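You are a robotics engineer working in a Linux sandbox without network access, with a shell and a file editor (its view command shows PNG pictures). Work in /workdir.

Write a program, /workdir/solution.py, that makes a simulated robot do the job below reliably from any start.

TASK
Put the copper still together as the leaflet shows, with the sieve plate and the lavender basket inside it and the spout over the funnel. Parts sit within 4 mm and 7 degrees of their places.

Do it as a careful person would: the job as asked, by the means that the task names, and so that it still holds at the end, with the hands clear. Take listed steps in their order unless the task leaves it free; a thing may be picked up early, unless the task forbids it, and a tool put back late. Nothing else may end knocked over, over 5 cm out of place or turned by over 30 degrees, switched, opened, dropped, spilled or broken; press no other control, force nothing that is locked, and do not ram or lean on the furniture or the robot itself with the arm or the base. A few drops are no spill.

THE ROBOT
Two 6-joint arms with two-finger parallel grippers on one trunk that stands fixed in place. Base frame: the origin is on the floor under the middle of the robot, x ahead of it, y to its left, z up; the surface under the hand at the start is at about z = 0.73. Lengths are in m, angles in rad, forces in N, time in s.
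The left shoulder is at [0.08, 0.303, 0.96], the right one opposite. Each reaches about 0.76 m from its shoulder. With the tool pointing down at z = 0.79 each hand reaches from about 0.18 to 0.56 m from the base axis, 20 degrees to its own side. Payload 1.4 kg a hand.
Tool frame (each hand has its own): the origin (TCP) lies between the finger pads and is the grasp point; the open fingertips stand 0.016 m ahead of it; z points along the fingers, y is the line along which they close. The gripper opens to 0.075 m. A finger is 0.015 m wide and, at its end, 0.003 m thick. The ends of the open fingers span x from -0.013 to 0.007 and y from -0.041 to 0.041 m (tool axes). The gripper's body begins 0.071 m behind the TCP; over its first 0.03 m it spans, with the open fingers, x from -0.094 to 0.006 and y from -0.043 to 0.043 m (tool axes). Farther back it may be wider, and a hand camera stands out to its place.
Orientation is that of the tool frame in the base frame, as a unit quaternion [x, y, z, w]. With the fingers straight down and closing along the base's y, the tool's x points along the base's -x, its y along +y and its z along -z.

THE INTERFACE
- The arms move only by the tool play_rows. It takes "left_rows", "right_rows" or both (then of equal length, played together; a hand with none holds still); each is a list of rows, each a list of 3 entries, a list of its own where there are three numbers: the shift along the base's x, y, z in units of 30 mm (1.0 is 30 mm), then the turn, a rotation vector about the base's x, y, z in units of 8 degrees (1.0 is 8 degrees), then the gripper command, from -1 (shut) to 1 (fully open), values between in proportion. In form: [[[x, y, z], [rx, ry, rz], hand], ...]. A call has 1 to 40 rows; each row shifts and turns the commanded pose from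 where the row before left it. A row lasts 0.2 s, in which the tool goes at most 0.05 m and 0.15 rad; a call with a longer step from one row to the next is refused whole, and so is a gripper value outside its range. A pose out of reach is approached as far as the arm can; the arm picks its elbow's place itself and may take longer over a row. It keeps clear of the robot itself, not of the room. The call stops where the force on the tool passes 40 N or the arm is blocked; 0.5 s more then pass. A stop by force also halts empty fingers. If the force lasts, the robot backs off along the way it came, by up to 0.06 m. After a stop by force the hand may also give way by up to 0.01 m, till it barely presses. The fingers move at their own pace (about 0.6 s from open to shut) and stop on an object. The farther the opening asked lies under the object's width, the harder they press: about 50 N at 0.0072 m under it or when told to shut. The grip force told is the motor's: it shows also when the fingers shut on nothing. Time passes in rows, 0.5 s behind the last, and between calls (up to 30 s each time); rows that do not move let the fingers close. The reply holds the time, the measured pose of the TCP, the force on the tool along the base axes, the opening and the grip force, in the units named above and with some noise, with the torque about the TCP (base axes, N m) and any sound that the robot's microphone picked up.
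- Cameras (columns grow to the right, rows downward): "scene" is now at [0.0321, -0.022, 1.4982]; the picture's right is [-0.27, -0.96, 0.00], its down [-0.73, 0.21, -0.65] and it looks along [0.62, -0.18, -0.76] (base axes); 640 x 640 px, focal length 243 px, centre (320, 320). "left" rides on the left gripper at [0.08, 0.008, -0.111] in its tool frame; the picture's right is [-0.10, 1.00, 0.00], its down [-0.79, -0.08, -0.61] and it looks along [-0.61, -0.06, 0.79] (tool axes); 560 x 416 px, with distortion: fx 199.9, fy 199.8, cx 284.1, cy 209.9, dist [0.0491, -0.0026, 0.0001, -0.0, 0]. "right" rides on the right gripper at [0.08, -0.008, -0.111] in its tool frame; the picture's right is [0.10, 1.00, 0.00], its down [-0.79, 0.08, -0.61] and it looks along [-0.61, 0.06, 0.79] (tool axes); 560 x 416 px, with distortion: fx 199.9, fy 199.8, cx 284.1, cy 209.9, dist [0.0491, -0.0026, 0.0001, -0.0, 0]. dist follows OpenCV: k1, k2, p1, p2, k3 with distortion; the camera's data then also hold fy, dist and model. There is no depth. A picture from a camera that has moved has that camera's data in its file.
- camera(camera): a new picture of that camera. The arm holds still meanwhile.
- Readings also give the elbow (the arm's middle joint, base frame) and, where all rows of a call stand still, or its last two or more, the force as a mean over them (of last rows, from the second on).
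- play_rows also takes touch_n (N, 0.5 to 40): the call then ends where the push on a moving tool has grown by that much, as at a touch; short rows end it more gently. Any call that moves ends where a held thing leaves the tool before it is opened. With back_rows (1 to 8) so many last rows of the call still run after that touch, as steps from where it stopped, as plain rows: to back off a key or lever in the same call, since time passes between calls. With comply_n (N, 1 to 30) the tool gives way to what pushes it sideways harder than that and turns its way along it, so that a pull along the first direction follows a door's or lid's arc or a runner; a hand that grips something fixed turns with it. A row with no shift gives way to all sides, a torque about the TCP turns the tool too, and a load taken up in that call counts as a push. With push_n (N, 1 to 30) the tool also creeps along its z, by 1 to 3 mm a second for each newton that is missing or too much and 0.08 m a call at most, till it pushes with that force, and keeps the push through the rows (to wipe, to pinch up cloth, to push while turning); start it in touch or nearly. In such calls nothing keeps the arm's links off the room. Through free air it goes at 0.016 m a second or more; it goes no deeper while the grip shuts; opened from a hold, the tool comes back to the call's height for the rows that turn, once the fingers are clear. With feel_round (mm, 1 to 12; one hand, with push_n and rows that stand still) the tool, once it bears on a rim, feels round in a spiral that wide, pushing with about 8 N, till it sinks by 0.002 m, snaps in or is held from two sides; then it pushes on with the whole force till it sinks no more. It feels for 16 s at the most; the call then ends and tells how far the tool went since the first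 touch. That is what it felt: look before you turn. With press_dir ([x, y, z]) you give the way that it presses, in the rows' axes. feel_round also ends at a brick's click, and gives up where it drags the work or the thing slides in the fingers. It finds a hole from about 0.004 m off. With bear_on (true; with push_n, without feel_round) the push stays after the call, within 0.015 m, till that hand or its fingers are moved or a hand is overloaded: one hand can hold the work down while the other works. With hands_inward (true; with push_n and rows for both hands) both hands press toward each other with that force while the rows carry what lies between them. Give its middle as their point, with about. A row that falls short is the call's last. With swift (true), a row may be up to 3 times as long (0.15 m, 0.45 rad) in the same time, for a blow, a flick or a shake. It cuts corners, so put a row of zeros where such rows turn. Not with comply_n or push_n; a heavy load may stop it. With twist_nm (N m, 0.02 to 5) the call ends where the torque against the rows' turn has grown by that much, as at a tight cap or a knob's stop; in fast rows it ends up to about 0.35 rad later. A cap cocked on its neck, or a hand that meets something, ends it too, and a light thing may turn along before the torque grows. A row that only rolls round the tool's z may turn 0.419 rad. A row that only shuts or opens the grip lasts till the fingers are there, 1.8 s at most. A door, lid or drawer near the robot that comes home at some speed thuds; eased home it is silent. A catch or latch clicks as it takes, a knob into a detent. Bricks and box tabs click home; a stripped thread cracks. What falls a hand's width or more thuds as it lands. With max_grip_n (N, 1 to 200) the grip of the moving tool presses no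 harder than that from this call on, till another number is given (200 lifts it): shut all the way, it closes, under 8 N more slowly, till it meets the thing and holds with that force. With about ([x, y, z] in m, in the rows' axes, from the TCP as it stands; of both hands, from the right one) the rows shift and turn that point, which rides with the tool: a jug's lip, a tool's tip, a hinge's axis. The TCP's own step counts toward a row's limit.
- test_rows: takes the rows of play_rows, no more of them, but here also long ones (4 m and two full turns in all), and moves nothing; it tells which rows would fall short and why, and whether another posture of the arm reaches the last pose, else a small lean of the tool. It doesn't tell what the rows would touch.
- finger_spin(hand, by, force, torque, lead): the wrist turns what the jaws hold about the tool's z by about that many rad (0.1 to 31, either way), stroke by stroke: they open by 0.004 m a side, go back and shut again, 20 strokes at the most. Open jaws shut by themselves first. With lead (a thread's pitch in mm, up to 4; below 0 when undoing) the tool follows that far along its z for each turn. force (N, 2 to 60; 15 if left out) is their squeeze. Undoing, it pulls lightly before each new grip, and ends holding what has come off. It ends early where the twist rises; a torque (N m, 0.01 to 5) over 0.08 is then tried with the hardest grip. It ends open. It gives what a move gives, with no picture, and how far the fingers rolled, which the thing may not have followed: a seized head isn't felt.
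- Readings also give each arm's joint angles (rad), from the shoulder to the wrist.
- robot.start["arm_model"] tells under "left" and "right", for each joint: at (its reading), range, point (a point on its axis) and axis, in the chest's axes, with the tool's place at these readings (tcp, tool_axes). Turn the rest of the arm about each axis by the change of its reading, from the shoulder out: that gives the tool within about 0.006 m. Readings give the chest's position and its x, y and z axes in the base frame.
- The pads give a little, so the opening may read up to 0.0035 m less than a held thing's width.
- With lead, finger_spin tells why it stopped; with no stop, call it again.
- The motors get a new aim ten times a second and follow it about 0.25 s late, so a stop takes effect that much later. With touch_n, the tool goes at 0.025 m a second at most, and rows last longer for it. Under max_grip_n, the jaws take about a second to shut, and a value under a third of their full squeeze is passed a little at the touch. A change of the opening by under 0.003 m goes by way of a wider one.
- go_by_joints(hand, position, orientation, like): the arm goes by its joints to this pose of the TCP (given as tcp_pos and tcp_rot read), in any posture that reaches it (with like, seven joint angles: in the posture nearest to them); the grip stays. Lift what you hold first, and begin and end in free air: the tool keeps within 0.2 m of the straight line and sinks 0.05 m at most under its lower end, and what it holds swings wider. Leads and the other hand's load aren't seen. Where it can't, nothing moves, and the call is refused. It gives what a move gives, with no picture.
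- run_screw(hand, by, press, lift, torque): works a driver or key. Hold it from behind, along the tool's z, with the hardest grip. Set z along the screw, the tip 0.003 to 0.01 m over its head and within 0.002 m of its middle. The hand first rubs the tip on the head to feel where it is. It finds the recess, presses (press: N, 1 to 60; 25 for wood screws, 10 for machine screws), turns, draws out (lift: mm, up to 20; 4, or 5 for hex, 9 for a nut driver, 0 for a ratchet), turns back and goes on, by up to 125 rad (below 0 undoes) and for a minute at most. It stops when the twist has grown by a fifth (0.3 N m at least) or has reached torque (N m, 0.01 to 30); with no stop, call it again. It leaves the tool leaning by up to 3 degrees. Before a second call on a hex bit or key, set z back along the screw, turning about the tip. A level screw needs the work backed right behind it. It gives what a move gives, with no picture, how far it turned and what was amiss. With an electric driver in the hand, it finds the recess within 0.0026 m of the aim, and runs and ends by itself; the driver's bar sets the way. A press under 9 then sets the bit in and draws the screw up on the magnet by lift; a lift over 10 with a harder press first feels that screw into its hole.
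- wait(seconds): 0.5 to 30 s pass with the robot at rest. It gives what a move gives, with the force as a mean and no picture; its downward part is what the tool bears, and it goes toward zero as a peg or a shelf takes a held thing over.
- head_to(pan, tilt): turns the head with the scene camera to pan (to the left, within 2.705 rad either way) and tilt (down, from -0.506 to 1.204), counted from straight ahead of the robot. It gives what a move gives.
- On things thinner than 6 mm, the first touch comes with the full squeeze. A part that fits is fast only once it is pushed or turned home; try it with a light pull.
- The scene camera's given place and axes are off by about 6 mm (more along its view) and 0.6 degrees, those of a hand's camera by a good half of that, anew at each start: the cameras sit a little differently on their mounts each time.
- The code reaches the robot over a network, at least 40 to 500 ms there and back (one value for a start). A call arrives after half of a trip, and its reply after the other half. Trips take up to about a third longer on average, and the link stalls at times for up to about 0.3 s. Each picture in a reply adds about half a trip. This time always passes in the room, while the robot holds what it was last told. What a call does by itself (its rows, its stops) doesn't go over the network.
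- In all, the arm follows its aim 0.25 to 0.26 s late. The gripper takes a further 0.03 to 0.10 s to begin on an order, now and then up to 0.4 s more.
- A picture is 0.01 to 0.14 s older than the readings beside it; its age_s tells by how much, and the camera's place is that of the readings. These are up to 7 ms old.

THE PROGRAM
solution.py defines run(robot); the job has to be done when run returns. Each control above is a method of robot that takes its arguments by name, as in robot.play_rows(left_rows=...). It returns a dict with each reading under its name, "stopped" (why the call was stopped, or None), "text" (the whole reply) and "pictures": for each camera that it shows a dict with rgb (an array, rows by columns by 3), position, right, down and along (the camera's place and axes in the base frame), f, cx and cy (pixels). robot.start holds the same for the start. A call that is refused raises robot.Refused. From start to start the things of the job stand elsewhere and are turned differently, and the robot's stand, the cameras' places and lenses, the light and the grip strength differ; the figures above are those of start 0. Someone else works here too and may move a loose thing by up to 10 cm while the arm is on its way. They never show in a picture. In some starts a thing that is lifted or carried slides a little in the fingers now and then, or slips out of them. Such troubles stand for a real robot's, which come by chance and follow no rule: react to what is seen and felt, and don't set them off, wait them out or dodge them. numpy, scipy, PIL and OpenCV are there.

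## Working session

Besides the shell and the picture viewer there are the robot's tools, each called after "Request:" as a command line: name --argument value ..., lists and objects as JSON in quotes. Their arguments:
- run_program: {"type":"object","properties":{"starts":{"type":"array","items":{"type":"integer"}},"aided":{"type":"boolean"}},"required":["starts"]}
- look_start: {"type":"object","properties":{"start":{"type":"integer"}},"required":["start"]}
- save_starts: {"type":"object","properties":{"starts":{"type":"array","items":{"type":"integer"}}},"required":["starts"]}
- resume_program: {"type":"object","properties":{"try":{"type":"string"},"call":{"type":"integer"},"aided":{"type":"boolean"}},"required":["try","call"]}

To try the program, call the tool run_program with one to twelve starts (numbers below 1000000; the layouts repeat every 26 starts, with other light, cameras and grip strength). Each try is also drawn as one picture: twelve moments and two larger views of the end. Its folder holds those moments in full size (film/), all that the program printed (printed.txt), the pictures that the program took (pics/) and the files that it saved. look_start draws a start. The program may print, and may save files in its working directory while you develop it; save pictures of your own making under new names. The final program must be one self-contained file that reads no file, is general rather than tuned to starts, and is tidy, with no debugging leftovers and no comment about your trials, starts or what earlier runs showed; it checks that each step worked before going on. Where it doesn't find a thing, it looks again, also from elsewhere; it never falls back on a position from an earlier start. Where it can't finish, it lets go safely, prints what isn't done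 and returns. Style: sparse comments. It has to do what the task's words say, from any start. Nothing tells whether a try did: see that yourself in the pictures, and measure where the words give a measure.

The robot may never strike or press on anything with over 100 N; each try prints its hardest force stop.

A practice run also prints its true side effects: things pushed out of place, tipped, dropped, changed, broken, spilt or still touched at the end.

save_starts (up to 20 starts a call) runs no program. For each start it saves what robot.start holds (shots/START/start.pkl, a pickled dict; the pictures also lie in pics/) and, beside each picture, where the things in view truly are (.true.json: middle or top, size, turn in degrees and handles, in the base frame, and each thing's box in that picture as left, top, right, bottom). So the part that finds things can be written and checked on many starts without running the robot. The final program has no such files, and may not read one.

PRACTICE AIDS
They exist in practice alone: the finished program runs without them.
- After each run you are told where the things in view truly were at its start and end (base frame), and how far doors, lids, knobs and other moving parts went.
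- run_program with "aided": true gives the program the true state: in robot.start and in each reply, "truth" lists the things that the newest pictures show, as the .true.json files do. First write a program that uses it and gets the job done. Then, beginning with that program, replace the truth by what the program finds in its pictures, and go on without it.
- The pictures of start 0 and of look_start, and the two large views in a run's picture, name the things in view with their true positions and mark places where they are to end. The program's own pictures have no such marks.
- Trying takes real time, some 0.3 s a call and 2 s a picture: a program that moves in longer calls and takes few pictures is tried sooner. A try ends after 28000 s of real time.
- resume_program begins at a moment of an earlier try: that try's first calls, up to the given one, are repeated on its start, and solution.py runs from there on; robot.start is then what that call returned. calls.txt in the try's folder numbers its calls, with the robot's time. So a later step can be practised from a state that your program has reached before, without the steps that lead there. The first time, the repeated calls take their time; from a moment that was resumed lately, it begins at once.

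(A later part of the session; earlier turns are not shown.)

```bash
cd /workdir; cat src/g_find.py src/h_world.py
```

```text
# ---------------------------------------------------------------- finding things

SUPPORTS = ('table', 'base', 'boiler board', 'cooler board')
TELLTALES = ({WALNUT}, {COPPER}, {PURPLE, BLUE, BRASS}, {BLACK, PINE, WHITE})


def grid(centre, half, step, levels):
    xs, ys = (c + np.arange(-round(h / step), round(h / step) + 1) * step for c, h in zip(centre, half))
    return np.stack(np.meshgrid(xs, ys, levels, indexing='ij'), -1)


class Clues:
    """What a view offers to a search: edges by direction, colours, and the pixels that nothing explains yet."""

    def __init__(self, view):
        self.view, self.bins = view, view.tint_bins(cv2.blur(view.rgb, (2, 2)) if view.name in HANDS else view.rgb)
        gx, gy = gradients(view)
        xx, xy, yy = dot(gx, gx), dot(gx, gy), dot(gy, gy)
        across = [np.sqrt(np.maximum(c * c * xx + 2 * c * s * xy + s * s * yy, 0)).astype(np.float32)
                  for c, s in turns(2, np.arange(8) * np.pi / 8)[:, :2, 0]]
        strength = (np.maximum(across[d] - 1.5 * across[d - 4], 0) for d in range(8))
        self.edges = np.array([cv2.dilate((255 * e / (e + 10)).astype(np.uint8), np.ones((3, 3))) for e in strength])
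        self.busy = np.clip(np.sqrt(xx + yy) / 15 - 0.3, 0, 1)
        self.green = cv2.blur(LIKENESS[GREEN][self.bins], (5, 5)) > 0.7
        self.free = None

    def explain(self, layout):
        view = self.view
        view.blockers, free = layout, 1 - cv2.dilate(self.green.astype(np.uint8), np.ones((5, 5)))
        for name, shape, T in layout:
            if name in SUPPORTS:
                for p in Outline(view, shape, T, name, 2).pixels:
                    cv2.circle(free, p.round().astype(int), 2, 0, -1)
            if view.may_show(shape, T):
                for hull in shape.hulls[name in SUPPORTS:]:
                    corners = cv2.convexHull(view.project(apply(T, hull))[0].round().astype(np.int32))
                    cv2.fillConvexPoly(free, corners, 0)
                    cv2.polylines(free, [corners], True, 0, 2)
        self.free = free

    def interest(self, shape, points):
        """How much unexplained detail in the shape's colours lies where these points show, and whether they show."""
        colours = next(list(c & shape.colours) for c in TELLTALES if c & shape.colours)
        detail = 1 if WALNUT in colours else self.busy + 0.15 * (1 - LIKENESS[[GREY, PINE]].max(0)[self.bins])
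        image = (LIKENESS[colours].max(0) ** 3)[self.bins] * self.free * detail
        blur = min(shape.radius / 4, 0.01) * self.view.f[0] / (self.view.pose[2, 3] - TABLE + 0.05)
        image, room = (cv2.GaussianBlur(a.astype(np.float32), (0, 0), blur) for a in (image, self.free))
        pixels, inside = self.view.project(points)
        x, y = np.moveaxis(pixels.astype(int) * inside[..., None], -1, 0)
        return np.sqrt(image[y, x] / (room[y, x] + 0.05)), inside * room[y, x]

    def scan(self, shape, T, shifts):
        """The evidence for the shape at each small shift from a pose."""
        outline = Outline(self.view, shape, T, spacing=3, alone=True)
        centre, (width, height) = apply(T, shape.centre), self.view.size
        moves = np.rint(self.view.project(centre + shifts)[0] - self.view.project(centre)[0]).astype(int) @ (1, width)
        on, near, far = ((np.rint(outline.pixels + s * outline.normal).astype(int) @ (1, width) + moves[:, None])
                         .clip(0, width * height - 1) for s in (0, -2, 2))
        direction = np.rint(np.arctan2(*outline.normal.T[::-1]) * 8 / np.pi).astype(int) % 8
        fits = self.edges.reshape(8, -1)[direction, on] / np.float32(255)
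        for at, colour in ((near, outline.rows[:, 12]), (far, outline.rows[:, 13])):
            fits *= 0.15 + 0.85 * LIKENESS[colour.astype(int), self.bins.ravel()[at]]
        return ((fits - 0.2) * self.free.ravel()[on]) @ outline.weight


def fit(shape, T, prior, views):
    """Refines a pose on the edges of several views. Returns it with its support and the number of edges behind that."""
    total, firm = np.zeros(6), np.linalg.inv(prior)
    for reach, blurs in ((6, (3, 2, 1.5)), (3, (1.5, 1, 0.8)), (2, (0.8, 0.7))):
        outlines = [o.search(reach) for o in (Outline(view, shape, T) for view in views) if len(o)]
        slopes, step = [o.jacobian @ lever(apply(T, shape.centre)) for o in outlines], np.zeros(6)
        for blur in blurs:
            H, b = firm.copy(), -firm @ (total + step)
            for outline, J in zip(outlines, slopes):
                sure, miss = outline.match(J @ step, blur)
                H, b = H + 0.5 * (J.T * sure) @ J / blur ** 2, b + 0.5 * (J.T * sure) @ miss / blur ** 2
            step += np.linalg.solve(H, b)
        T, total = nudged(T @ frame(shape.centre), step) @ frame(-shape.centre), total + step
    weight = sum(o.weight.sum() for o in outlines)
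    return T, sum(o.match(J @ step, 0.8)[0].sum() for o, J in zip(outlines, slopes)) / (weight + 10), weight


def seeds(shape, clues, places, count, tried=()):
    """The most promising of these places (x, y, level, 3) for the middle of a shape."""
    values, shares = zip(*(c.interest(shape, places) for c in clues))
    score = (np.sum(np.multiply(values, shares), 0) / (np.sum(shares, 0) + 0.7)).max(2)
    score = cv2.GaussianBlur(score, (0, 0), 70 * shape.radius, borderType=cv2.BORDER_CONSTANT)
    found = []
    while len(found) < count and score.max() > 0:
        best = places[np.unravel_index(score.argmax(), score.shape)][0, :2]
        score[norm(places[:, :, 0, :2] - best, axis=-1) < 0.015 + min(shape.radius / 3, 0.02)] = 0
        if all(norm(best - spot) > 0.008 for spot in tried):
            found.append(best)
    return found


def ground_map(clues, places, worth, unexplained=True):
    """The mean worth of the colours that the views show at these places."""
    total, weight = 0, 0.05
    for clue in clues:
        pixels, inside = clue.view.project(places)
        x, y = np.moveaxis(pixels.astype(int) * inside[..., None], -1, 0)
        share = inside * (clue.free[y, x] | (clue.green[y, x] & (not unexplained))) * 0.3 / norm(places - clue.view.pose[:3, 3], axis=-1)
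        total, weight = total + share * worth[clue.bins[y, x]], weight + share
    return total / weight


def best_patch(values, places, half):
    """Middle and rotation of the rectangle that covers the most value on a grid."""
    step, options = norm(places[1, 0] - places[0, 0]), []
    cells = grid((0, 0), [norm(half)] * 2, step, [0])[:, :, 0]
    for R in spins(45, np.pi):
        kernel = (abs(cells @ R)[..., :2] < half).all(-1)
        score = cv2.filter2D(values, -1, kernel / kernel.sum(), borderType=cv2.BORDER_CONSTANT)
        options.append((score.max(), places.reshape(-1, 3)[score.argmax(), :2], R))
    return max(options, key=lambda o: o[0])[1:]


def best_views(clues, point, count):
    def merit(clue):
        pixel, inside = clue.view.project(point)
        x, y = np.clip(pixel.astype(int), 8, clue.view.size - 8)
        return inside * (0.02 + clue.free[y - 8:y + 8, x - 8:x + 8].mean()) / norm(point - clue.view.pose[:3, 3])
    return [c for c in sorted(clues, key=merit, reverse=True)[:count] if merit(c) > 0]


def candidates(shape, clues, spots, rotations, floors, prior, keep, looks=5):
    """Fitted poses near these spots, as (support, edges, pose), best first."""
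    reach, step = (0.012 + shape.radius / 5, 0.002) if shape.radius < 0.1 else (0.024, 0.004)
    rough, corners = [], np.vstack(shape.hulls)
    for spot in spots:
        shifts = grid((0, 0), (reach, reach), step, floors(spot)).reshape(-1, 3)
        views = best_views(clues, np.r_[spot, TABLE + shape.centre[2]], 3 if shape.radius < 0.1 else 4)
        for R in rotations if views else ():
            T = frame(np.r_[spot - (R @ shape.centre)[:2], TABLE - (corners @ R[2]).min()], R)
            score = sum(c.scan(shape, T, shifts) for c in views)
            rough.append((score.max(), shifted(T, shifts[score.argmax()])))
    rough.sort(key=lambda r: -r[0])
    tried, fitted = [], []
    for score, T in rough:
        if len(tried) < keep and not any(norm(difference(T, U) * (1, 1, 1, 0.02, 0.02, 0.02)) < 0.007 for U in tried):
            tried.append(T)
            T, support, weight = fit(shape, T, prior, [c.view for c in best_views(clues, apply(T, shape.centre), looks)])
            fitted.append((support, weight, T))
    return sorted(fitted, key=lambda f: -f[0])


# ---------------------------------------------------------------- the world as believed

BOARDS = ('boiler board', 'cooler board')
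SURE = 0.42  # share of a thing's edges that a picture must confirm


def spins(count, period=2 * np.pi):
    return turns(2, np.arange(count) * period / count)


FLOORS = {'boiler board': (0.012, 0.008), 'cooler board': (0.016, 0.004), 'base': (0.016,)}
SLOTS = {'pillar': (-0.07, -0.105, 0.004), 'swan': (0, 0.112, 0.007)}  # their holders on the cooler board
RECESSES = [(-0.052, 0.092, 0.03), (0.052, 0.092, 0.02), (0.052, -0.005, 0.02)]
LEEWAY = {'bucket': 8 * MM, 'swan': 6 * MM, 'coil': 6 * MM}
TUB = Shape(PARTS['bucket'].shape.pieces[0])


@functools.cache
def attitudes(name, upright):
    """The rotations in which a part is looked for: standing, or else leaning and lying."""
    if upright:
        return spins(24) if name == 'swan' else spins(6, np.pi / 2) if name == 'pillar' else spins(1)
    if name == 'swan':
        return [R @ turns(0, side * np.pi / 2) for side in (1, -1) for R in spins(24)]
    return [R @ turns(1, tilt * DEG) for tilt in [20, 40] + rest_tilts(name)
            for R in spins(max(int(20 * np.sin(tilt * DEG)), 1))]


def rest_tilts(name):
    """The tilts other than upright at which a part can lie on a level surface, in degrees."""
    shape, angles = TUB if name == 'bucket' else SHAPES[name], np.arange(0, 181, 2)
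    heights = ((shape.cloud.mean(0) - np.vstack(shape.hulls)) @ turns(1, angles * DEG)[:, 2].T).max(0)
    return [a for k, a in enumerate(angles) if a > 50 and heights[k] <= heights[k - 6:k + 7].min()]


def straightened(shape, T):
    return frame(apply(T, shape.centre), turns(2, yaw_of(T))) @ frame(-shape.centre)


def spun(name, target, like):
    """The target pose, turned as the part's symmetry allows to come nearest to another pose."""
    ways, spin = PARTS[name].ways, yaw_of(inv(target) @ like)
    return target @ flat(0, 0, 0, spin - (wrap(spin, 2 * np.pi / ways) if ways else 0))


def bearers(name):
    return [PARTS[name].parent] + ['coil'] * (name == 'swan')


def drawn(name):
    """A part's place on the base by the drawing."""
    return drawn(PARTS[name].parent) + PARTS[name].seat if name in PARTS else np.zeros(3)


class World:
    def __init__(self):
        self.belief, self.cloth, self.log = Belief(), np.zeros((0, 3)), {}

    def arm(self, hand):
        return Arm(hand, self.belief.stand(hand))

    def layout(self, view):
        """Name, shape and pose of all that a view may show. A name that ends in a colon only hides things."""
        belief = self.belief
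        return [(name, SHAPES[name], belief.world(name)) for name in belief.pose] + self.robot_layout(view)

    def robot_layout(self, view):
        layout = [('platform:', PLATFORM, np.eye(4))]
        for hand in HANDS:
            T, own = self.belief.tool(hand), view.name == hand
            layout += [(f'{hand}:{side}' if own else ':', shape, T @ frame(Y * side * view.width[hand] / 2))
                       for side, shape in FINGERS.items()] + [(':', PALM, T)]
            if not own:
                arm = Tube(limbs(hand, self.belief.joints(hand)) / MM, LIMB_RADIUS / MM, ANY)
                layout += [(':', CAMERAS[hand], T), (':', Shape(arm, step=0.06), np.eye(4))]
        return layout

    def observe(self, view):
        view.seen = self.belief.observe(view, self.layout)
        view.fixed = [entry for entry in view.blockers if ':' in entry[0] or entry[0] in self.belief.holder]

    def review(self, views):
        """Goes through the pictures again, now that more is known of what they show."""
        belief, now = self.belief, dict(self.belief.q)
        belief.forget_certainty()
        for name, T in belief.pose.items():
            belief.reset(name, self.doubt(name, T))
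        for view in views:
            for hand in HANDS:
                belief.advance(hand, view.q[hand])
            self.observe(view)
        for hand in HANDS:
            belief.advance(hand, now[hand])

    @staticmethod
    def doubt(name, T):
        if name not in PARTS:
            return resting(15, 3)
        return resting(3, 10, 2) if tilt_of(T) < 1e-3 else loose(3, 8)

    def explain(self, clues, without=()):
        things = [(n, SHAPES[n], T) for n, T in self.belief.pose.items() if n not in (*without, *self.belief.holder)]
        for clue in clues:
            clue.explain(things + clue.view.fixed)

    def places(self, step, heights):
        return grid(self.belief.pose['table'][:2, 3] - (0.07, 0), (0.28, 0.53), step, TABLE + np.array(heights))

    def find_fixture(self, name, clues):
        shape = SHAPES[name]
        self.explain(clues, [name])
        if name == 'table':
            spots, rotations = grid((0.55, -0.15), (0.2, 0.3), 0.05, [0]).reshape(-1, 3)[:, :2], spins(1)
        elif name == 'leaflet':
            spots = grid(self.belief.pose['table'][:2, 3] + (0.2, -0.1), (0.1, 0.3), 0.05, [0]).reshape(-1, 3)[:, :2]
            rotations = turns(2, np.arange(-120, -59, 6) * DEG)
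        else:
            spots, rotations = seeds(shape, clues, self.places(0.005, [0.014]), 5), spins(60)
        return candidates(shape, clues, spots, rotations, lambda spot: [0], resting(10, 4), 5)

    def place_fixture(self, name, clues):
        found = self.find_fixture(name, clues)
        if found and found[0][0] > (SURE if name != 'table' else 0.2):
            self.belief.put(name, flat(*found[0][2][:2, 3], TABLE, yaw_of(found[0][2])), resting(15, 3))

    def find_boards(self, clues):
        self.explain(clues, BOARDS)
        places = self.places(0.005, [0.014])[:, :, 0]
        wood = ground_map(clues, places, LIKENESS[PINE] - LIKENESS[GREY])
        left = places[..., 1] > self.belief.pose['table'][1, 3]
        for name, side in zip(BOARDS, (left, ~left)):
            spot, R = best_patch(wood * side, places, (0.1, 0.145))
            rotations = [R @ turns(2, (half + a) * DEG) for half in (0, 180) for a in (-3, 0, 3)]
            found = candidates(SHAPES[name], clues, [spot], rotations, lambda spot: [0], resting(10, 4), 4, 8)
            if found and found[0][0] > SURE:
                self.belief.put(name, flat(*found[0][2][:2, 3], TABLE, yaw_of(found[0][2])), resting(15, 3))

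    def homes(self, name):
        """The holder and the seat in which a part may be."""
        pose = self.belief.pose
        slot = [apply(pose['cooler board'], np.array(SLOTS[name]))] if name in SLOTS and 'cooler board' in pose else []
        return slot + ([self.goal(name)[:3, 3]] if self.ready_for(name) else [])

    def floors(self, name, spot):
        """The heights above the table at which a part may stand near a spot."""
        heights, inside = [home[2] - TABLE for home in self.homes(name) if norm(home[:2] - spot) < 0.03], False
        for board in FLOORS.keys() & self.belief.pose.keys():
            beyond = (abs(apply(inv(self.belief.pose[board]), np.r_[spot, 0])) - SHAPES[board].cloud.max(0))[:2].max()
            heights += FLOORS[board] * int(beyond < 0.025)
            inside |= beyond < -0.025
        return sorted(set(heights + [0] * (not inside)))

    def collides(self, name, T):
        if self.ready_for(name) and norm(self.goal(name)[:3, 3] - T[:3, 3]) < 0.02:
            return False
        points = apply(T, SHAPES[name].cloud[::7])
        return any(norm(apply(U, SHAPES[n].centre) - points.mean(0)) < 0.1
                   and (SHAPES[n].distance(apply(inv(U), points)) < -2 * MM).mean() > 0.05
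                   for n, U in self.resting_parts().items() if n != name)

    def polish(self, name, T, clues):
        """Fits a part once more, finds the bucket's spout, and sets it straight if it seems to stand."""
        shape = SHAPES[name]
        clues = best_views(clues, apply(T, shape.centre), 6)
        if name == 'bucket':
            options = [T @ frame(R=R) for R in spins(60)]
            T = max(options, key=lambda U: sum(c.scan(shape, U, np.zeros((1, 3)))[0] for c in clues))
        views = [c.view for c in clues]
        T, support, _ = fit(shape, T, loose(3, 10), views)
        if tilt_of(T) < 20 * DEG:
            U, standing, _ = fit(shape, straightened(shape, T), resting(3, 10, 3), views)
            if standing > support - 0.04 or tilt_of(T) < 4 * DEG:
                return straightened(shape, U), standing
        return T, support

    def find_parts(self, names, clues):
        """Accepts the clearest finds first, so that their pixels no longer mislead the search for the rest."""
        belief, tried, pool = self.belief, {(name, upright): [] for name in names for upright in (True, False)}, []
        for upright, count, bar in ((True, 2, 0.56), (True, 2, 0.56), (True, 3, 0.53), (False, 2, 0.5), (True, 6, 0.47),
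                                    (False, 3, 0.44), (False, 3, 0.38)):
            missing = [name for name in names if name not in belief.pose]
            if missing:
                self.explain(clues)
            for name in missing:
                shape, before = TUB if name == 'bucket' else SHAPES[name], tried[name, upright]
                spots = [] if before else [home[:2] for home in self.homes(name)]
                if not (spots and upright and name in SLOTS):
                    heights = shape.centre[2] + np.array([0, 0.014] if upright else [-0.01, 0.004])
                    spots += seeds(shape, clues, self.places(0.005, heights), count, before)
                before += spots
                found = candidates(shape, clues, spots, attitudes(name, upright), functools.partial(self.floors, name),
                                   loose(3, 6 if upright else 12), count + 1)
                pool += [(support, name, T) for support, _, T in found if support > 0.3]
            for support, name, T in sorted(pool, key=lambda entry: -entry[0]):
                if support > bar - 0.08 and name not in belief.pose and not self.collides(name, T):
                    T, better = self.polish(name, T, clues)
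                    if max(support, better) > bar:
                        belief.put(name, T, self.doubt(name, T))
                        self.log[name] = (support, better, bar)

    def find_cloth(self, clues):
        """Models green cloth as a mound over its footprint."""
        self.explain(clues)
        places = self.places(0.003, [0.01])[:, :, 0]
        green = ground_map(clues, places, LIKENESS[GREEN] ** 2, False) > 0.5
        depth = cv2.distanceTransform(cv2.morphologyEx(green.astype(np.uint8), cv2.MORPH_OPEN, np.ones((5, 5))), cv2.DIST_L2, 3)
        self.cloth = (places + Z * np.minimum(0.003 * 1.6 * depth, 0.11)[..., None])[depth > 0]

    def terrain(self, without=(), floor=TABLE):
        belief = self.belief
        points = [apply(T, SHAPES[name].cloud) for name, T in belief.pose.items()
                  if name not in (*without, 'table', *belief.holder)]
        y = belief.pose['table'][1, 3] if 'table' in belief.pose else -0.03
        slabs = [(rectangle(-0.03, 0, 0.11, 0.09), 2), (rectangle(0.35, y - 0.62, 0.55, 0.05), 2), (rectangle(0.45, y + 0.7, 0.45, 0.05), 0.95)]
        return Terrain(np.vstack(points + [self.cloth]), [(np.array(outline), top) for outline, top in slabs], floor)

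    def free_spots(self, name, terrain, count=14):
        """Level spots with room for a part, well spread, away from the base and the table's edge."""
        belief, reach = self.belief, SHAPES[name].radius
        spots = grid(belief.pose['table'][:2, 3], (0.31, 0.49), 0.01, [0]).reshape(-1, 3)
        ring = np.vstack([spins(16)[:, 0] * r for r in np.linspace(0, 0.8 * reach + 0.006, 6)])
        heights = terrain.layers[0, terrain.cells(spots[:, None] + ring)]
        spots[:, 2] = heights[:, 0]
        good = (np.ptp(heights, axis=1) < MM) & (spots[:, 2] < TABLE + 0.02)
        good &= SHAPES['base'].distance(apply(inv(belief.pose['base']), spots)) > reach + 0.02
        for x, y, r in RECESSES * ('boiler board' in belief.pose):
            for side in (1, -1):
                good &= norm(spots - apply(belief.pose['boiler board'], side * np.array([x, y, 0])), axis=1) > r + reach
        spots = spots[good & (np.min([norm(spots - root(hand), axis=1) for hand in HANDS], 0) < 0.58)]
        merit = terrain.room(spots + 0.035 * Z + (TABLE + 0.016 - spots[:, 2:]) * Z) - 0.05 * norm(spots[:, :2] - (0.38, -0.05), axis=1)
        chosen = []
        while len(chosen) < count and len(spots):
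            chosen.append(spots[merit.argmax()])
            far = norm(spots - chosen[-1], axis=1) > 0.06
            spots, merit = spots[far], merit[far]
        return chosen

    def resting_parts(self):
        return {name: T for name, T in self.belief.pose.items() if name in PARTS and name not in self.belief.holder}

    def ready_for(self, name):
        return 'base' in self.belief.pose and all(self.in_place(n) for n in bearers(name) if n != 'base')

    def goal(self, name):
        """Where a part belongs on the parts under it. Their play is used to get back towards the drawing."""
        pose, part = self.belief.pose, PARTS[name]
        yaw, parent = yaw_of(pose['base']), pose[part.parent]
        if name == 'swan':
            inlet, outlet = apply(parent, 0.056 * Z), apply(pose['coil'], 0.078 * Z)
            return flat(*(inlet + outlet)[:2] / 2, parent[2, 3] + part.seat[2], np.arctan2(*(outlet - inlet)[1::-1]))
        seat = apply(parent, part.seat)
        if name == 'bucket':
            yaw += wrap(yaw_of(parent) - yaw, np.pi / 2) / 2
        if name in ('boiler', 'column', 'helmet', 'funnel'):
            back = (apply(pose['base'], drawn(name)) - seat) * (1, 1, 0)
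            seat += unit(back) * min(norm(back) / 2, 0.5 * MM)
        return flat(*seat, yaw)

    def misfit(self, name):
        """How far the worst point of a part is from where it belongs."""
        T, corners = self.belief.world(name), np.vstack(SHAPES[name].hulls)
        return norm(apply(T, corners) - apply(spun(name, self.goal(name), T), corners), axis=1).max()

    def in_place(self, name):
        return name in self.resting_parts() and self.ready_for(name) and self.misfit(name) < LEEWAY.get(name, 5 * MM)

    def settle(self, name):
        """A part that is seen to stand about straight stands exactly so, on its seat or on a known floor."""
        T = self.belief.pose[name]
        if self.in_place(name):
            self.belief.expect(name, spun(name, self.goal(name), T), resting(2, 99, 0.4, 0.7), PARTS[name].parent)
        elif tilt_of(T) < 3 * DEG:
            holders = [home[2] for home in self.homes(name) if norm(home - T[:3, 3]) < 0.008]
            z = min(holders or TABLE + np.array(self.floors(name, T[:2, 3])), key=lambda z: abs(z - T[2, 3]))
            if holders or abs(z - T[2, 3]) < 2.5 * MM:
                self.belief.expect(name, flat(*T[:2, 3], z, yaw_of(T)), resting(99, 99, 0.3, 0.3))

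    def blocker(self, name):
        """The highest of the later parts that stand over this part or over its seat."""
        parts, order = self.resting_parts(), list(PARTS)
        own = [apply(T, SHAPES[name].cloud[::5]) for T in (self.belief.world(name), self.goal(name))]
        zone = Terrain(np.vstack(own) * (1, 1, -1), floor=-9)
        clouds = {n: apply(T, SHAPES[n].cloud[::5]) for n, T in parts.items() if order.index(n) > order.index(name)}
        over = [n for n, cloud in clouds.items() if (cloud[:, 2] > -zone.layers[1, zone.cells(cloud)]).any()]
        return max(over, key=lambda n: clouds[n][:, 2].max(), default=None)
```

```bash
cd /workdir; cat src/i_plan.py
```

```text
# ---------------------------------------------------------------- obstacles and paths

CELL, RINGS = 2 * MM, (0, 1, 2, 3, 5, 8, 12, 18, 24, 28, 32, 36)
NOTHING, EFFORT = np.zeros((0, 3)), np.array([1, 1, 0.8, 0.5, 0.5, 0.3])
PARK = {hand: np.array([0.1 * side, -0.45, 2.05, 1.3, 0, 0]) for hand, side in HANDS.items()}


class Terrain:
    """A height map of points and slabs. What is clear of it is also clear all the way up."""

    def __init__(self, points, slabs=(), floor=TABLE):
        corners = np.vstack([points[:, :2]] + [outline for outline, _ in slabs])
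        self.low = corners.min(0) - 0.08
        self.size = ((corners.max(0) + 0.08 - self.low) / CELL).astype(int)
        heights = np.full(self.size, floor, np.float32)
        np.maximum.at(heights.ravel(), self.cells(points), points[:, 2])
        heights = cv2.morphologyEx(heights, cv2.MORPH_CLOSE, np.ones((3, 3)))
        for outline, top in slabs:
            inside = cv2.fillConvexPoly(np.zeros(self.size, np.uint8), ((outline - self.low) / CELL).astype(np.int32)[:, ::-1], 1)
            heights[(inside > 0) & (heights < top)] = top
        self.layers = np.empty((len(RINGS), heights.size), np.float32)
        for k in range(RINGS[-1] + 1):
            if k in RINGS:
                self.layers[RINGS.index(k)] = heights.ravel()
            heights = cv2.dilate(heights, cv2.getStructuringElement(cv2.MORPH_RECT if k % 2 else cv2.MORPH_CROSS, (3, 3)))

    def cells(self, points):
        x, y = (((points[..., k] - self.low[k]) / CELL).astype(np.int32).clip(0, self.size[k] - 1) for k in (0, 1))
        return x * self.size[1] + y

    def room(self, points, rings=len(RINGS)):
        """At least so far are these points from everything."""
        cells, z = self.cells(points), points[..., 2].astype(np.float32)
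        room = np.minimum(z - self.layers[0, cells], RINGS[rings - 1] * CELL)
        for k in range(1, rings):
            room = np.minimum(room, np.maximum(z - self.layers[k, cells], RINGS[k - 1] * CELL))
        (_, _, under), (front, side, top) = PLATFORM.cloud.min(0), PLATFORM.cloud.max(0)
        beyond = np.maximum(np.maximum(points[..., 0] - front, abs(points[..., 1]) - side), np.maximum(z - top, under - z))
        return np.minimum(room, beyond)

    def lift(self, points, ring):
        """How far these points must rise to be above all that lies within a ring's reach of them."""
        return max((self.layers[ring, self.cells(points)] - points[:, 2]).max(), 0)


@functools.cache
def probes(hand, *widths):
    """Points on a gripper that opens to these widths, with the room that each must keep."""
    cloud = FINGERS[1].cloud
    tip = np.vstack([FINGERS[1].pieces[0].corners, thinned(cloud[cloud[:, 2] > -0.012], 7 * MM)])
    shank = np.vstack([p.corners for p in FINGERS[1].pieces[1:]] + [thinned(cloud[cloud[:, 2] < -0.012], 0.016)])
    finger_points = np.vstack([tip + Y * w / 2 for w in widths] + [np.unique(shank, axis=0) + Y * max(widths) / 2])
    body = np.vstack([PALM.cloud[PALM.cloud[:, 2] > -0.15], CAMERAS[hand].cloud])
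    points = np.vstack([finger_points, finger_points * (1, -1, 1), thinned(body, 0.024), PALM.pieces[0].corners,
                        CAMERAS[hand].pieces[0].corners])
    return points, np.interp(-points[:, 2], (-0.005, 0.03, 0.07), (1.5 * MM, 4 * MM, 8 * MM))


def bulk(hand, q):
    """Centres of spheres that cover a gripper roughly."""
    return apply(forward(hand, q), np.array([[0, 0, -0.01], [0.05, 0, -0.11], [-0.01, 0, -0.08], [-0.07, 0, -0.08]]))


class Arm:
    """An arm where it is believed to be mounted, for planning in true joint angles."""

    def __init__(self, hand, stand):
        self.hand, self.stand = hand, stand

    def tool(self, q):
        return self.stand @ forward(self.hand, q)

    def joints(self, T):
        return inverse(self.hand, inv(self.stand) @ T)

    def link_room(self, terrain, q):
        """Room between the links and the terrain, the arm's own shoulder and the other arm, which is parked."""
        hand, idle = self.hand, other(self.hand)
        points, gripper, links = chain(hand, q)[0], bulk(hand, q), limbs(hand, q)
        own = segment_distance(gripper, points[..., :2, :] - [0.1 * Z, 0 * Z], points[..., 1:3, :]).min((-1, -2)) - 0.1
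        parked = np.vstack([bulk(idle, PARK[idle]), limbs(idle, PARK[idle])[::2]])
        apart = norm(np.concatenate([gripper, links[..., -3:, :]], -2)[..., None, :] - parked, axis=-1).min((-1, -2))
        ahead = dot(points[..., 4, :] - root(hand), turns(2, q[..., 0])[..., 0]) - 0.08
        return np.min([terrain.room(apply(self.stand, links)).min(-1) - LIMB_RADIUS, own, apart - 0.14, ahead], 0)

    def room(self, terrain, q, width, load=NOTHING):
        """Room round the whole arm. `load` holds points in the tool's frame."""
        points, keep = probes(self.hand, round(width, 3))
        points, keep = np.vstack([points, load]), np.r_[keep, np.full(len(load), 2 * MM)]
        return np.minimum((terrain.room(apply(self.tool(q), points), 8) - keep).min(-1), self.link_room(terrain, q))

    def hover(self, terrain, T, width, load=NOTHING):
        """The lowest pose straight above this one from which the arm can travel."""
        poses = shifted(T, np.outer(np.arange(0.02, 0.125, 0.005), Z))
        q, margin = self.joints(poses)
        room = np.minimum(self.room(terrain, q, width, load), 0.018)
        worse = (margin < 0.04) | ((room < 0) & (np.maximum.accumulate(room) > 0))
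        return poses[np.where(np.cumsum(worse), -1, room).argmax()]

    def route(self, terrain, start, goal, width, load=NOTHING, wanted=0.014):
        """Joint positions that lead to the goal with room to spare, or None."""
        ends = np.array([start, goal])
        tools, at_ends = self.tool(ends), np.minimum(self.room(terrain, ends, width, load), wanted) - 2.5 * MM

        def clear(a, b):
            q = np.linspace(a, b, int(abs(b - a).max() / 0.025) + 2)
            away = norm(self.tool(q)[:, None, :3, 3] - tools[:, :3, 3], axis=2)
            return (self.room(terrain, q, width, load) >= np.minimum(wanted, (at_ends + 0.15 * away).min(1))).all()

        if clear(start, goal):
            return [goal]
        rng = np.random.default_rng(0)
        shifts = np.vstack([np.outer([0.03, 0.06, 0.1, 0.15], Z), rng.normal(size=(100, 3)) * 0.05 + 0.04 * Z])
        between = rng.dirichlet((1, 1, 0.5), 500) @ [start, goal, PARK[self.hand]]
        between += rng.normal(size=(500, 6)) * (0.2, 0.3, 0.3, 0.3, 0.2, 0.3) - (0, 0.15, 0.1, 0, 0, 0)
        nodes = np.vstack([self.joints(shifted(tools[:, None], shifts))[0].reshape(-1, 6), between, PARK[self.hand]])
        nodes = nodes[(nodes > LOWEST + 0.1).all(1) & (nodes < HIGHEST - 0.1).all(1) & (nodes[:, 2] > 0.65)]
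        nodes = np.vstack([ends, nodes[self.room(terrain, nodes, width, load) > wanted + 2 * MM]])
        lengths, checked = norm((nodes[:, None] - nodes) * EFFORT, axis=2) + 0.15, set()
        for _ in range(400):
            path, before = [0], dijkstra(lengths, indices=1, return_predecessors=True)[1]
            if before[0] < 0:
                break
            while path[-1] != 1:
                path.append(before[path[-1]])
            legs = set(zip(path, path[1:]))
            blocked = [leg for leg in legs - checked if not clear(*nodes[list(leg)])]
            if not blocked:
                return nodes[path[1:]]
            checked |= legs
            for a, b in blocked:
                lengths[a, b] = lengths[b, a] = 0
        return None


# ---------------------------------------------------------------- grasps and relays

AROUND = 24
SPARE = 0.018  # how much wider than a part the fingers come down
LET_GO = 0.012


class Grasps:
    """Tool poses in a part's frame, one row of them round the grip's axis for each place, depth and lean."""

    def __init__(self, name):
        part, rows = PARTS[name], []
        cloud, around = thinned(part.shape.cloud, 4 * MM), np.arange(AROUND) * 2 * np.pi / AROUND
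        for a, b, width in part.grips:
            axis, length = frame(a, aligning(Z, unit(b - a))), norm(b - a)
            sites = [length / 2] if length < 0.012 else np.linspace(4 * MM, length - 4 * MM, int(length / 0.015) + 2)
            for site, depth, lean in itertools.product(sites, (1 * MM, 5.5 * MM, 10 * MM), np.arange(-130, 131, 10) * DEG):
                poses = axis @ frame(site * Z, pointing(around, lean)) @ frame(-depth * Z)
                x, _, z = apply(inv(poses[0]), np.linspace(a, b, 30)).T
                contact = length * ((z < 0.0135) & (z > -0.015) & (x < 0.005) & (x > 0.867 * z - 0.0135)).mean()
                near = apply(inv(poses if part.ways == 1 else poses[:1]), cloud)
                near[..., 1] = abs(near[..., 1]) - width / 2
                pinched = np.min([p.distance(near).min(-1) for p in FINGERS[1].pieces[:2]], 0) < -1.2 * MM
                cost = (1 - min(contact / 0.014, 1)) * 2.5 + np.where(pinched, np.inf, np.zeros(AROUND))
                cost[(np.arange(AROUND) % 6 > 0) & (part.ways == 4)] = np.inf
                if contact > 3.5 * MM and np.isfinite(cost).any():
                    rows.append((poses, cost, width, np.array([a, b])))
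        self.poses, self.cost, self.width, self.axis = map(np.array, zip(*rows))
        self.name, self.ways = name, part.ways or AROUND

    def room(self, terrain, hand, tools, rows, widths):
        room = np.zeros(len(tools))
        for width in set(self.width[rows]):
            points, keep = probes(hand, *(min(width + w, OPEN) for w in widths))
            these = np.flatnonzero(self.width[rows] == width)
            for some in np.array_split(these, len(these) // 400 + 1):
                room[some] = (terrain.room(apply(tools[some], points), 6) - keep).min(1, initial=1)
        return room

    def own_cost(self, R, spare):
        """What each grasp costs wherever the part rests in this rotation, the fingers coming straight down."""
        cloud, tools = apply(frame(X, R), SHAPES[self.name].cloud), frame(X, R) @ self.poses
        lean = np.arccos(-tools[..., 2, 2].clip(-1, 1))
        cost = self.cost + (lean / (45 * DEG)) ** 2 + (tools[..., 2, 1] / 0.4) ** 2
        cost[(lean > 95 * DEG) | (abs(tools[..., 2, 1]) > 0.65)] = np.inf
        if not PARTS[self.name].ways and R[2, 2] > 0.9999:
            row = np.flatnonzero(np.isfinite(cost[:, 0]))
            which, picks = row, tools[row, 0]
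        else:
            which = np.nonzero(np.isfinite(cost))
            row, picks = which[0], tools[which]
        extra = tightness(self.room(Terrain(cloud, floor=-1), 'right', picks, row, [spare]) + 1.5 * MM)
        cost[which] += extra[:, None] if which is row else extra
        return cost

    def costs(self, arms, terrain, T, own, spare, rise=0.03):
        """The cost of every grasp for each arm with the part at T: (arms, rows, around)."""
        costs = np.full((len(arms), *own.shape), np.inf, np.float32)
        row, column = np.nonzero(np.isfinite(own))
        tools = T @ self.poses[row, column]
        for k, arm in enumerate(arms):
            q, margin = arm.joints(np.array([tools, shifted(tools, rise * Z)]))
            margin = margin.min(0)
            good = np.flatnonzero(margin > 0.07)
            room = self.room(terrain, arm.hand, tools[good], row[good], [0, spare])
            if T[0, 3] < 0.3:
                room = np.minimum(room, self.room(terrain, arm.hand, shifted(tools[good], rise * Z), row[good], [spare]))
            room = np.minimum(room, arm.link_room(terrain, q[:, good]).min(0) / 2)
            costs[k, row[good], column[good]] = own[row[good], column[good]] + tightness(room) \
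                + 3 * np.exp(-margin[good] / 0.15) + 0.15 * dot(q[0, good, 4:], q[0, good, 4:])
        return costs

    def folded(self, costs):
        """The least cost among grasps that the part's symmetry makes alike."""
        return costs.reshape(2, -1, self.ways, AROUND // self.ways).min(2)


def tightness(room):
    return np.where(room > -1.2 * MM, 4 * np.exp(-np.maximum(room, -0.01) / (2.5 * MM)) + 8 * (room < 0), np.inf)


grasps_of = functools.lru_cache(3)(Grasps)


def standing(name, R, spot):
    """The pose of a part in this rotation with its middle over a spot and its lowest point on it."""
    shape = SHAPES[name]
    return frame(spot - np.r_[(R @ shape.centre)[:2], (np.vstack(shape.hulls) @ R[2]).min()], R)


def plan_transfer(name, T, goal, arms, terrain, spots, whim=0):
    """The next carry that brings a part nearer to its goal, if need be by way of free spots.

    Returns the cost, the hand, the grasp, its row, the part's pose at release and whether that is the goal.
    """
    grasps = grasps_of(name)
    take = grasps.costs(arms, terrain, T, grasps.own_cost(T[:3, :3], SPARE), SPARE)
    take += whim * np.random.default_rng(whim).random(take.shape[:2])[..., None]
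    first = grasps.folded(take)

    def step(target, put, cost, final):
        k, row, fold = np.unravel_index((first + grasps.folded(put)).argmin(), first.shape)
        a, b = (fold + c[k, row, fold::first.shape[2]].argmin() * first.shape[2] for c in (take, put))
        return cost, arms[k].hand, grasps.poses[row, a], row, target @ flat(0, 0, 0, (b - a) * 2 * np.pi / AROUND), final

    best, last = (np.inf,), np.zeros_like(first)
    if goal is not None:
        rise = terrain.lift(apply(goal, SHAPES[name].cloud), 3) + 0.02
        put = grasps.costs(arms, terrain, goal, grasps.own_cost(goal[:3, :3], LET_GO), LET_GO, rise)
        last = grasps.folded(put)
        best = step(goal, put, (first + last).min(), True)
    stops, penalty = [], 6 if name in TOPPLY else 3
    for group in relay_attitudes(name, T) if np.isfinite(first).any() and np.isfinite(last).any() else ():
        if best[0] < (13 if not stops else 22):
            break
        for release, rest, yaws in group:
            own = grasps.own_cost(release, LET_GO), grasps.own_cost(rest, SPARE)
            for spot, R in itertools.product(spots(), spins(yaws)):
                target = standing(name, R @ release, spot)
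                put = grasps.costs(arms, terrain, target, own[0], LET_GO)
                again = grasps.costs(arms, terrain, standing(name, R @ rest, spot), own[1], SPARE)
                stops.append((target, put, grasps.folded(put).ravel() + penalty + 2 * (release is not rest), grasps.folded(again).ravel()))
        if stops:
            puts, takes = (np.array([stop[k] for stop in stops]) for k in (2, 3))
            onward = (takes + last.ravel()).min(1) if goal is not None else np.zeros(len(stops))
            onward = np.minimum(onward, (takes + (puts + onward[:, None]).min(0)).min(1))
            total = (first.ravel() + puts).min(1) + onward
            if total.min() < best[0]:
                best = step(*stops[total.argmin()][:2], total.min(), False)
    return best if np.isfinite(best[0]) else None


TOPPLY = ('funnel', 'thermometer', 'pillar')
SQUAT = ('burner', 'basket', 'sieve', 'flask', 'stove', 'bucket', 'coil')


def relay_attitudes(name, T):
    """Groups of ways to put a part down for a while: its rotation at release and at rest, and how many yaws to try."""
    if name == 'swan':
        return [[(R, R, 8) for R in turns(0, np.array([-88, 88]) * DEG)]]
    upright = np.eye(3)
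    lying = [turns(1, tilt * DEG) for tilt in rest_tilts(name) if tilt < 170]
    if name == 'bucket':
        lying = [T[:3, :3]] * int(abs(tilt_of(T) - np.pi / 2) < 0.1)
    rocking = [(turns(1, 20 * DEG), upright, 6)] * (name in SQUAT and not PARTS[name].ways)
    return [[(upright, upright, {0: 1, 4: 5, 1: 8}[PARTS[name].ways])], rocking + [(R, R, 8) for R in lying]]
```

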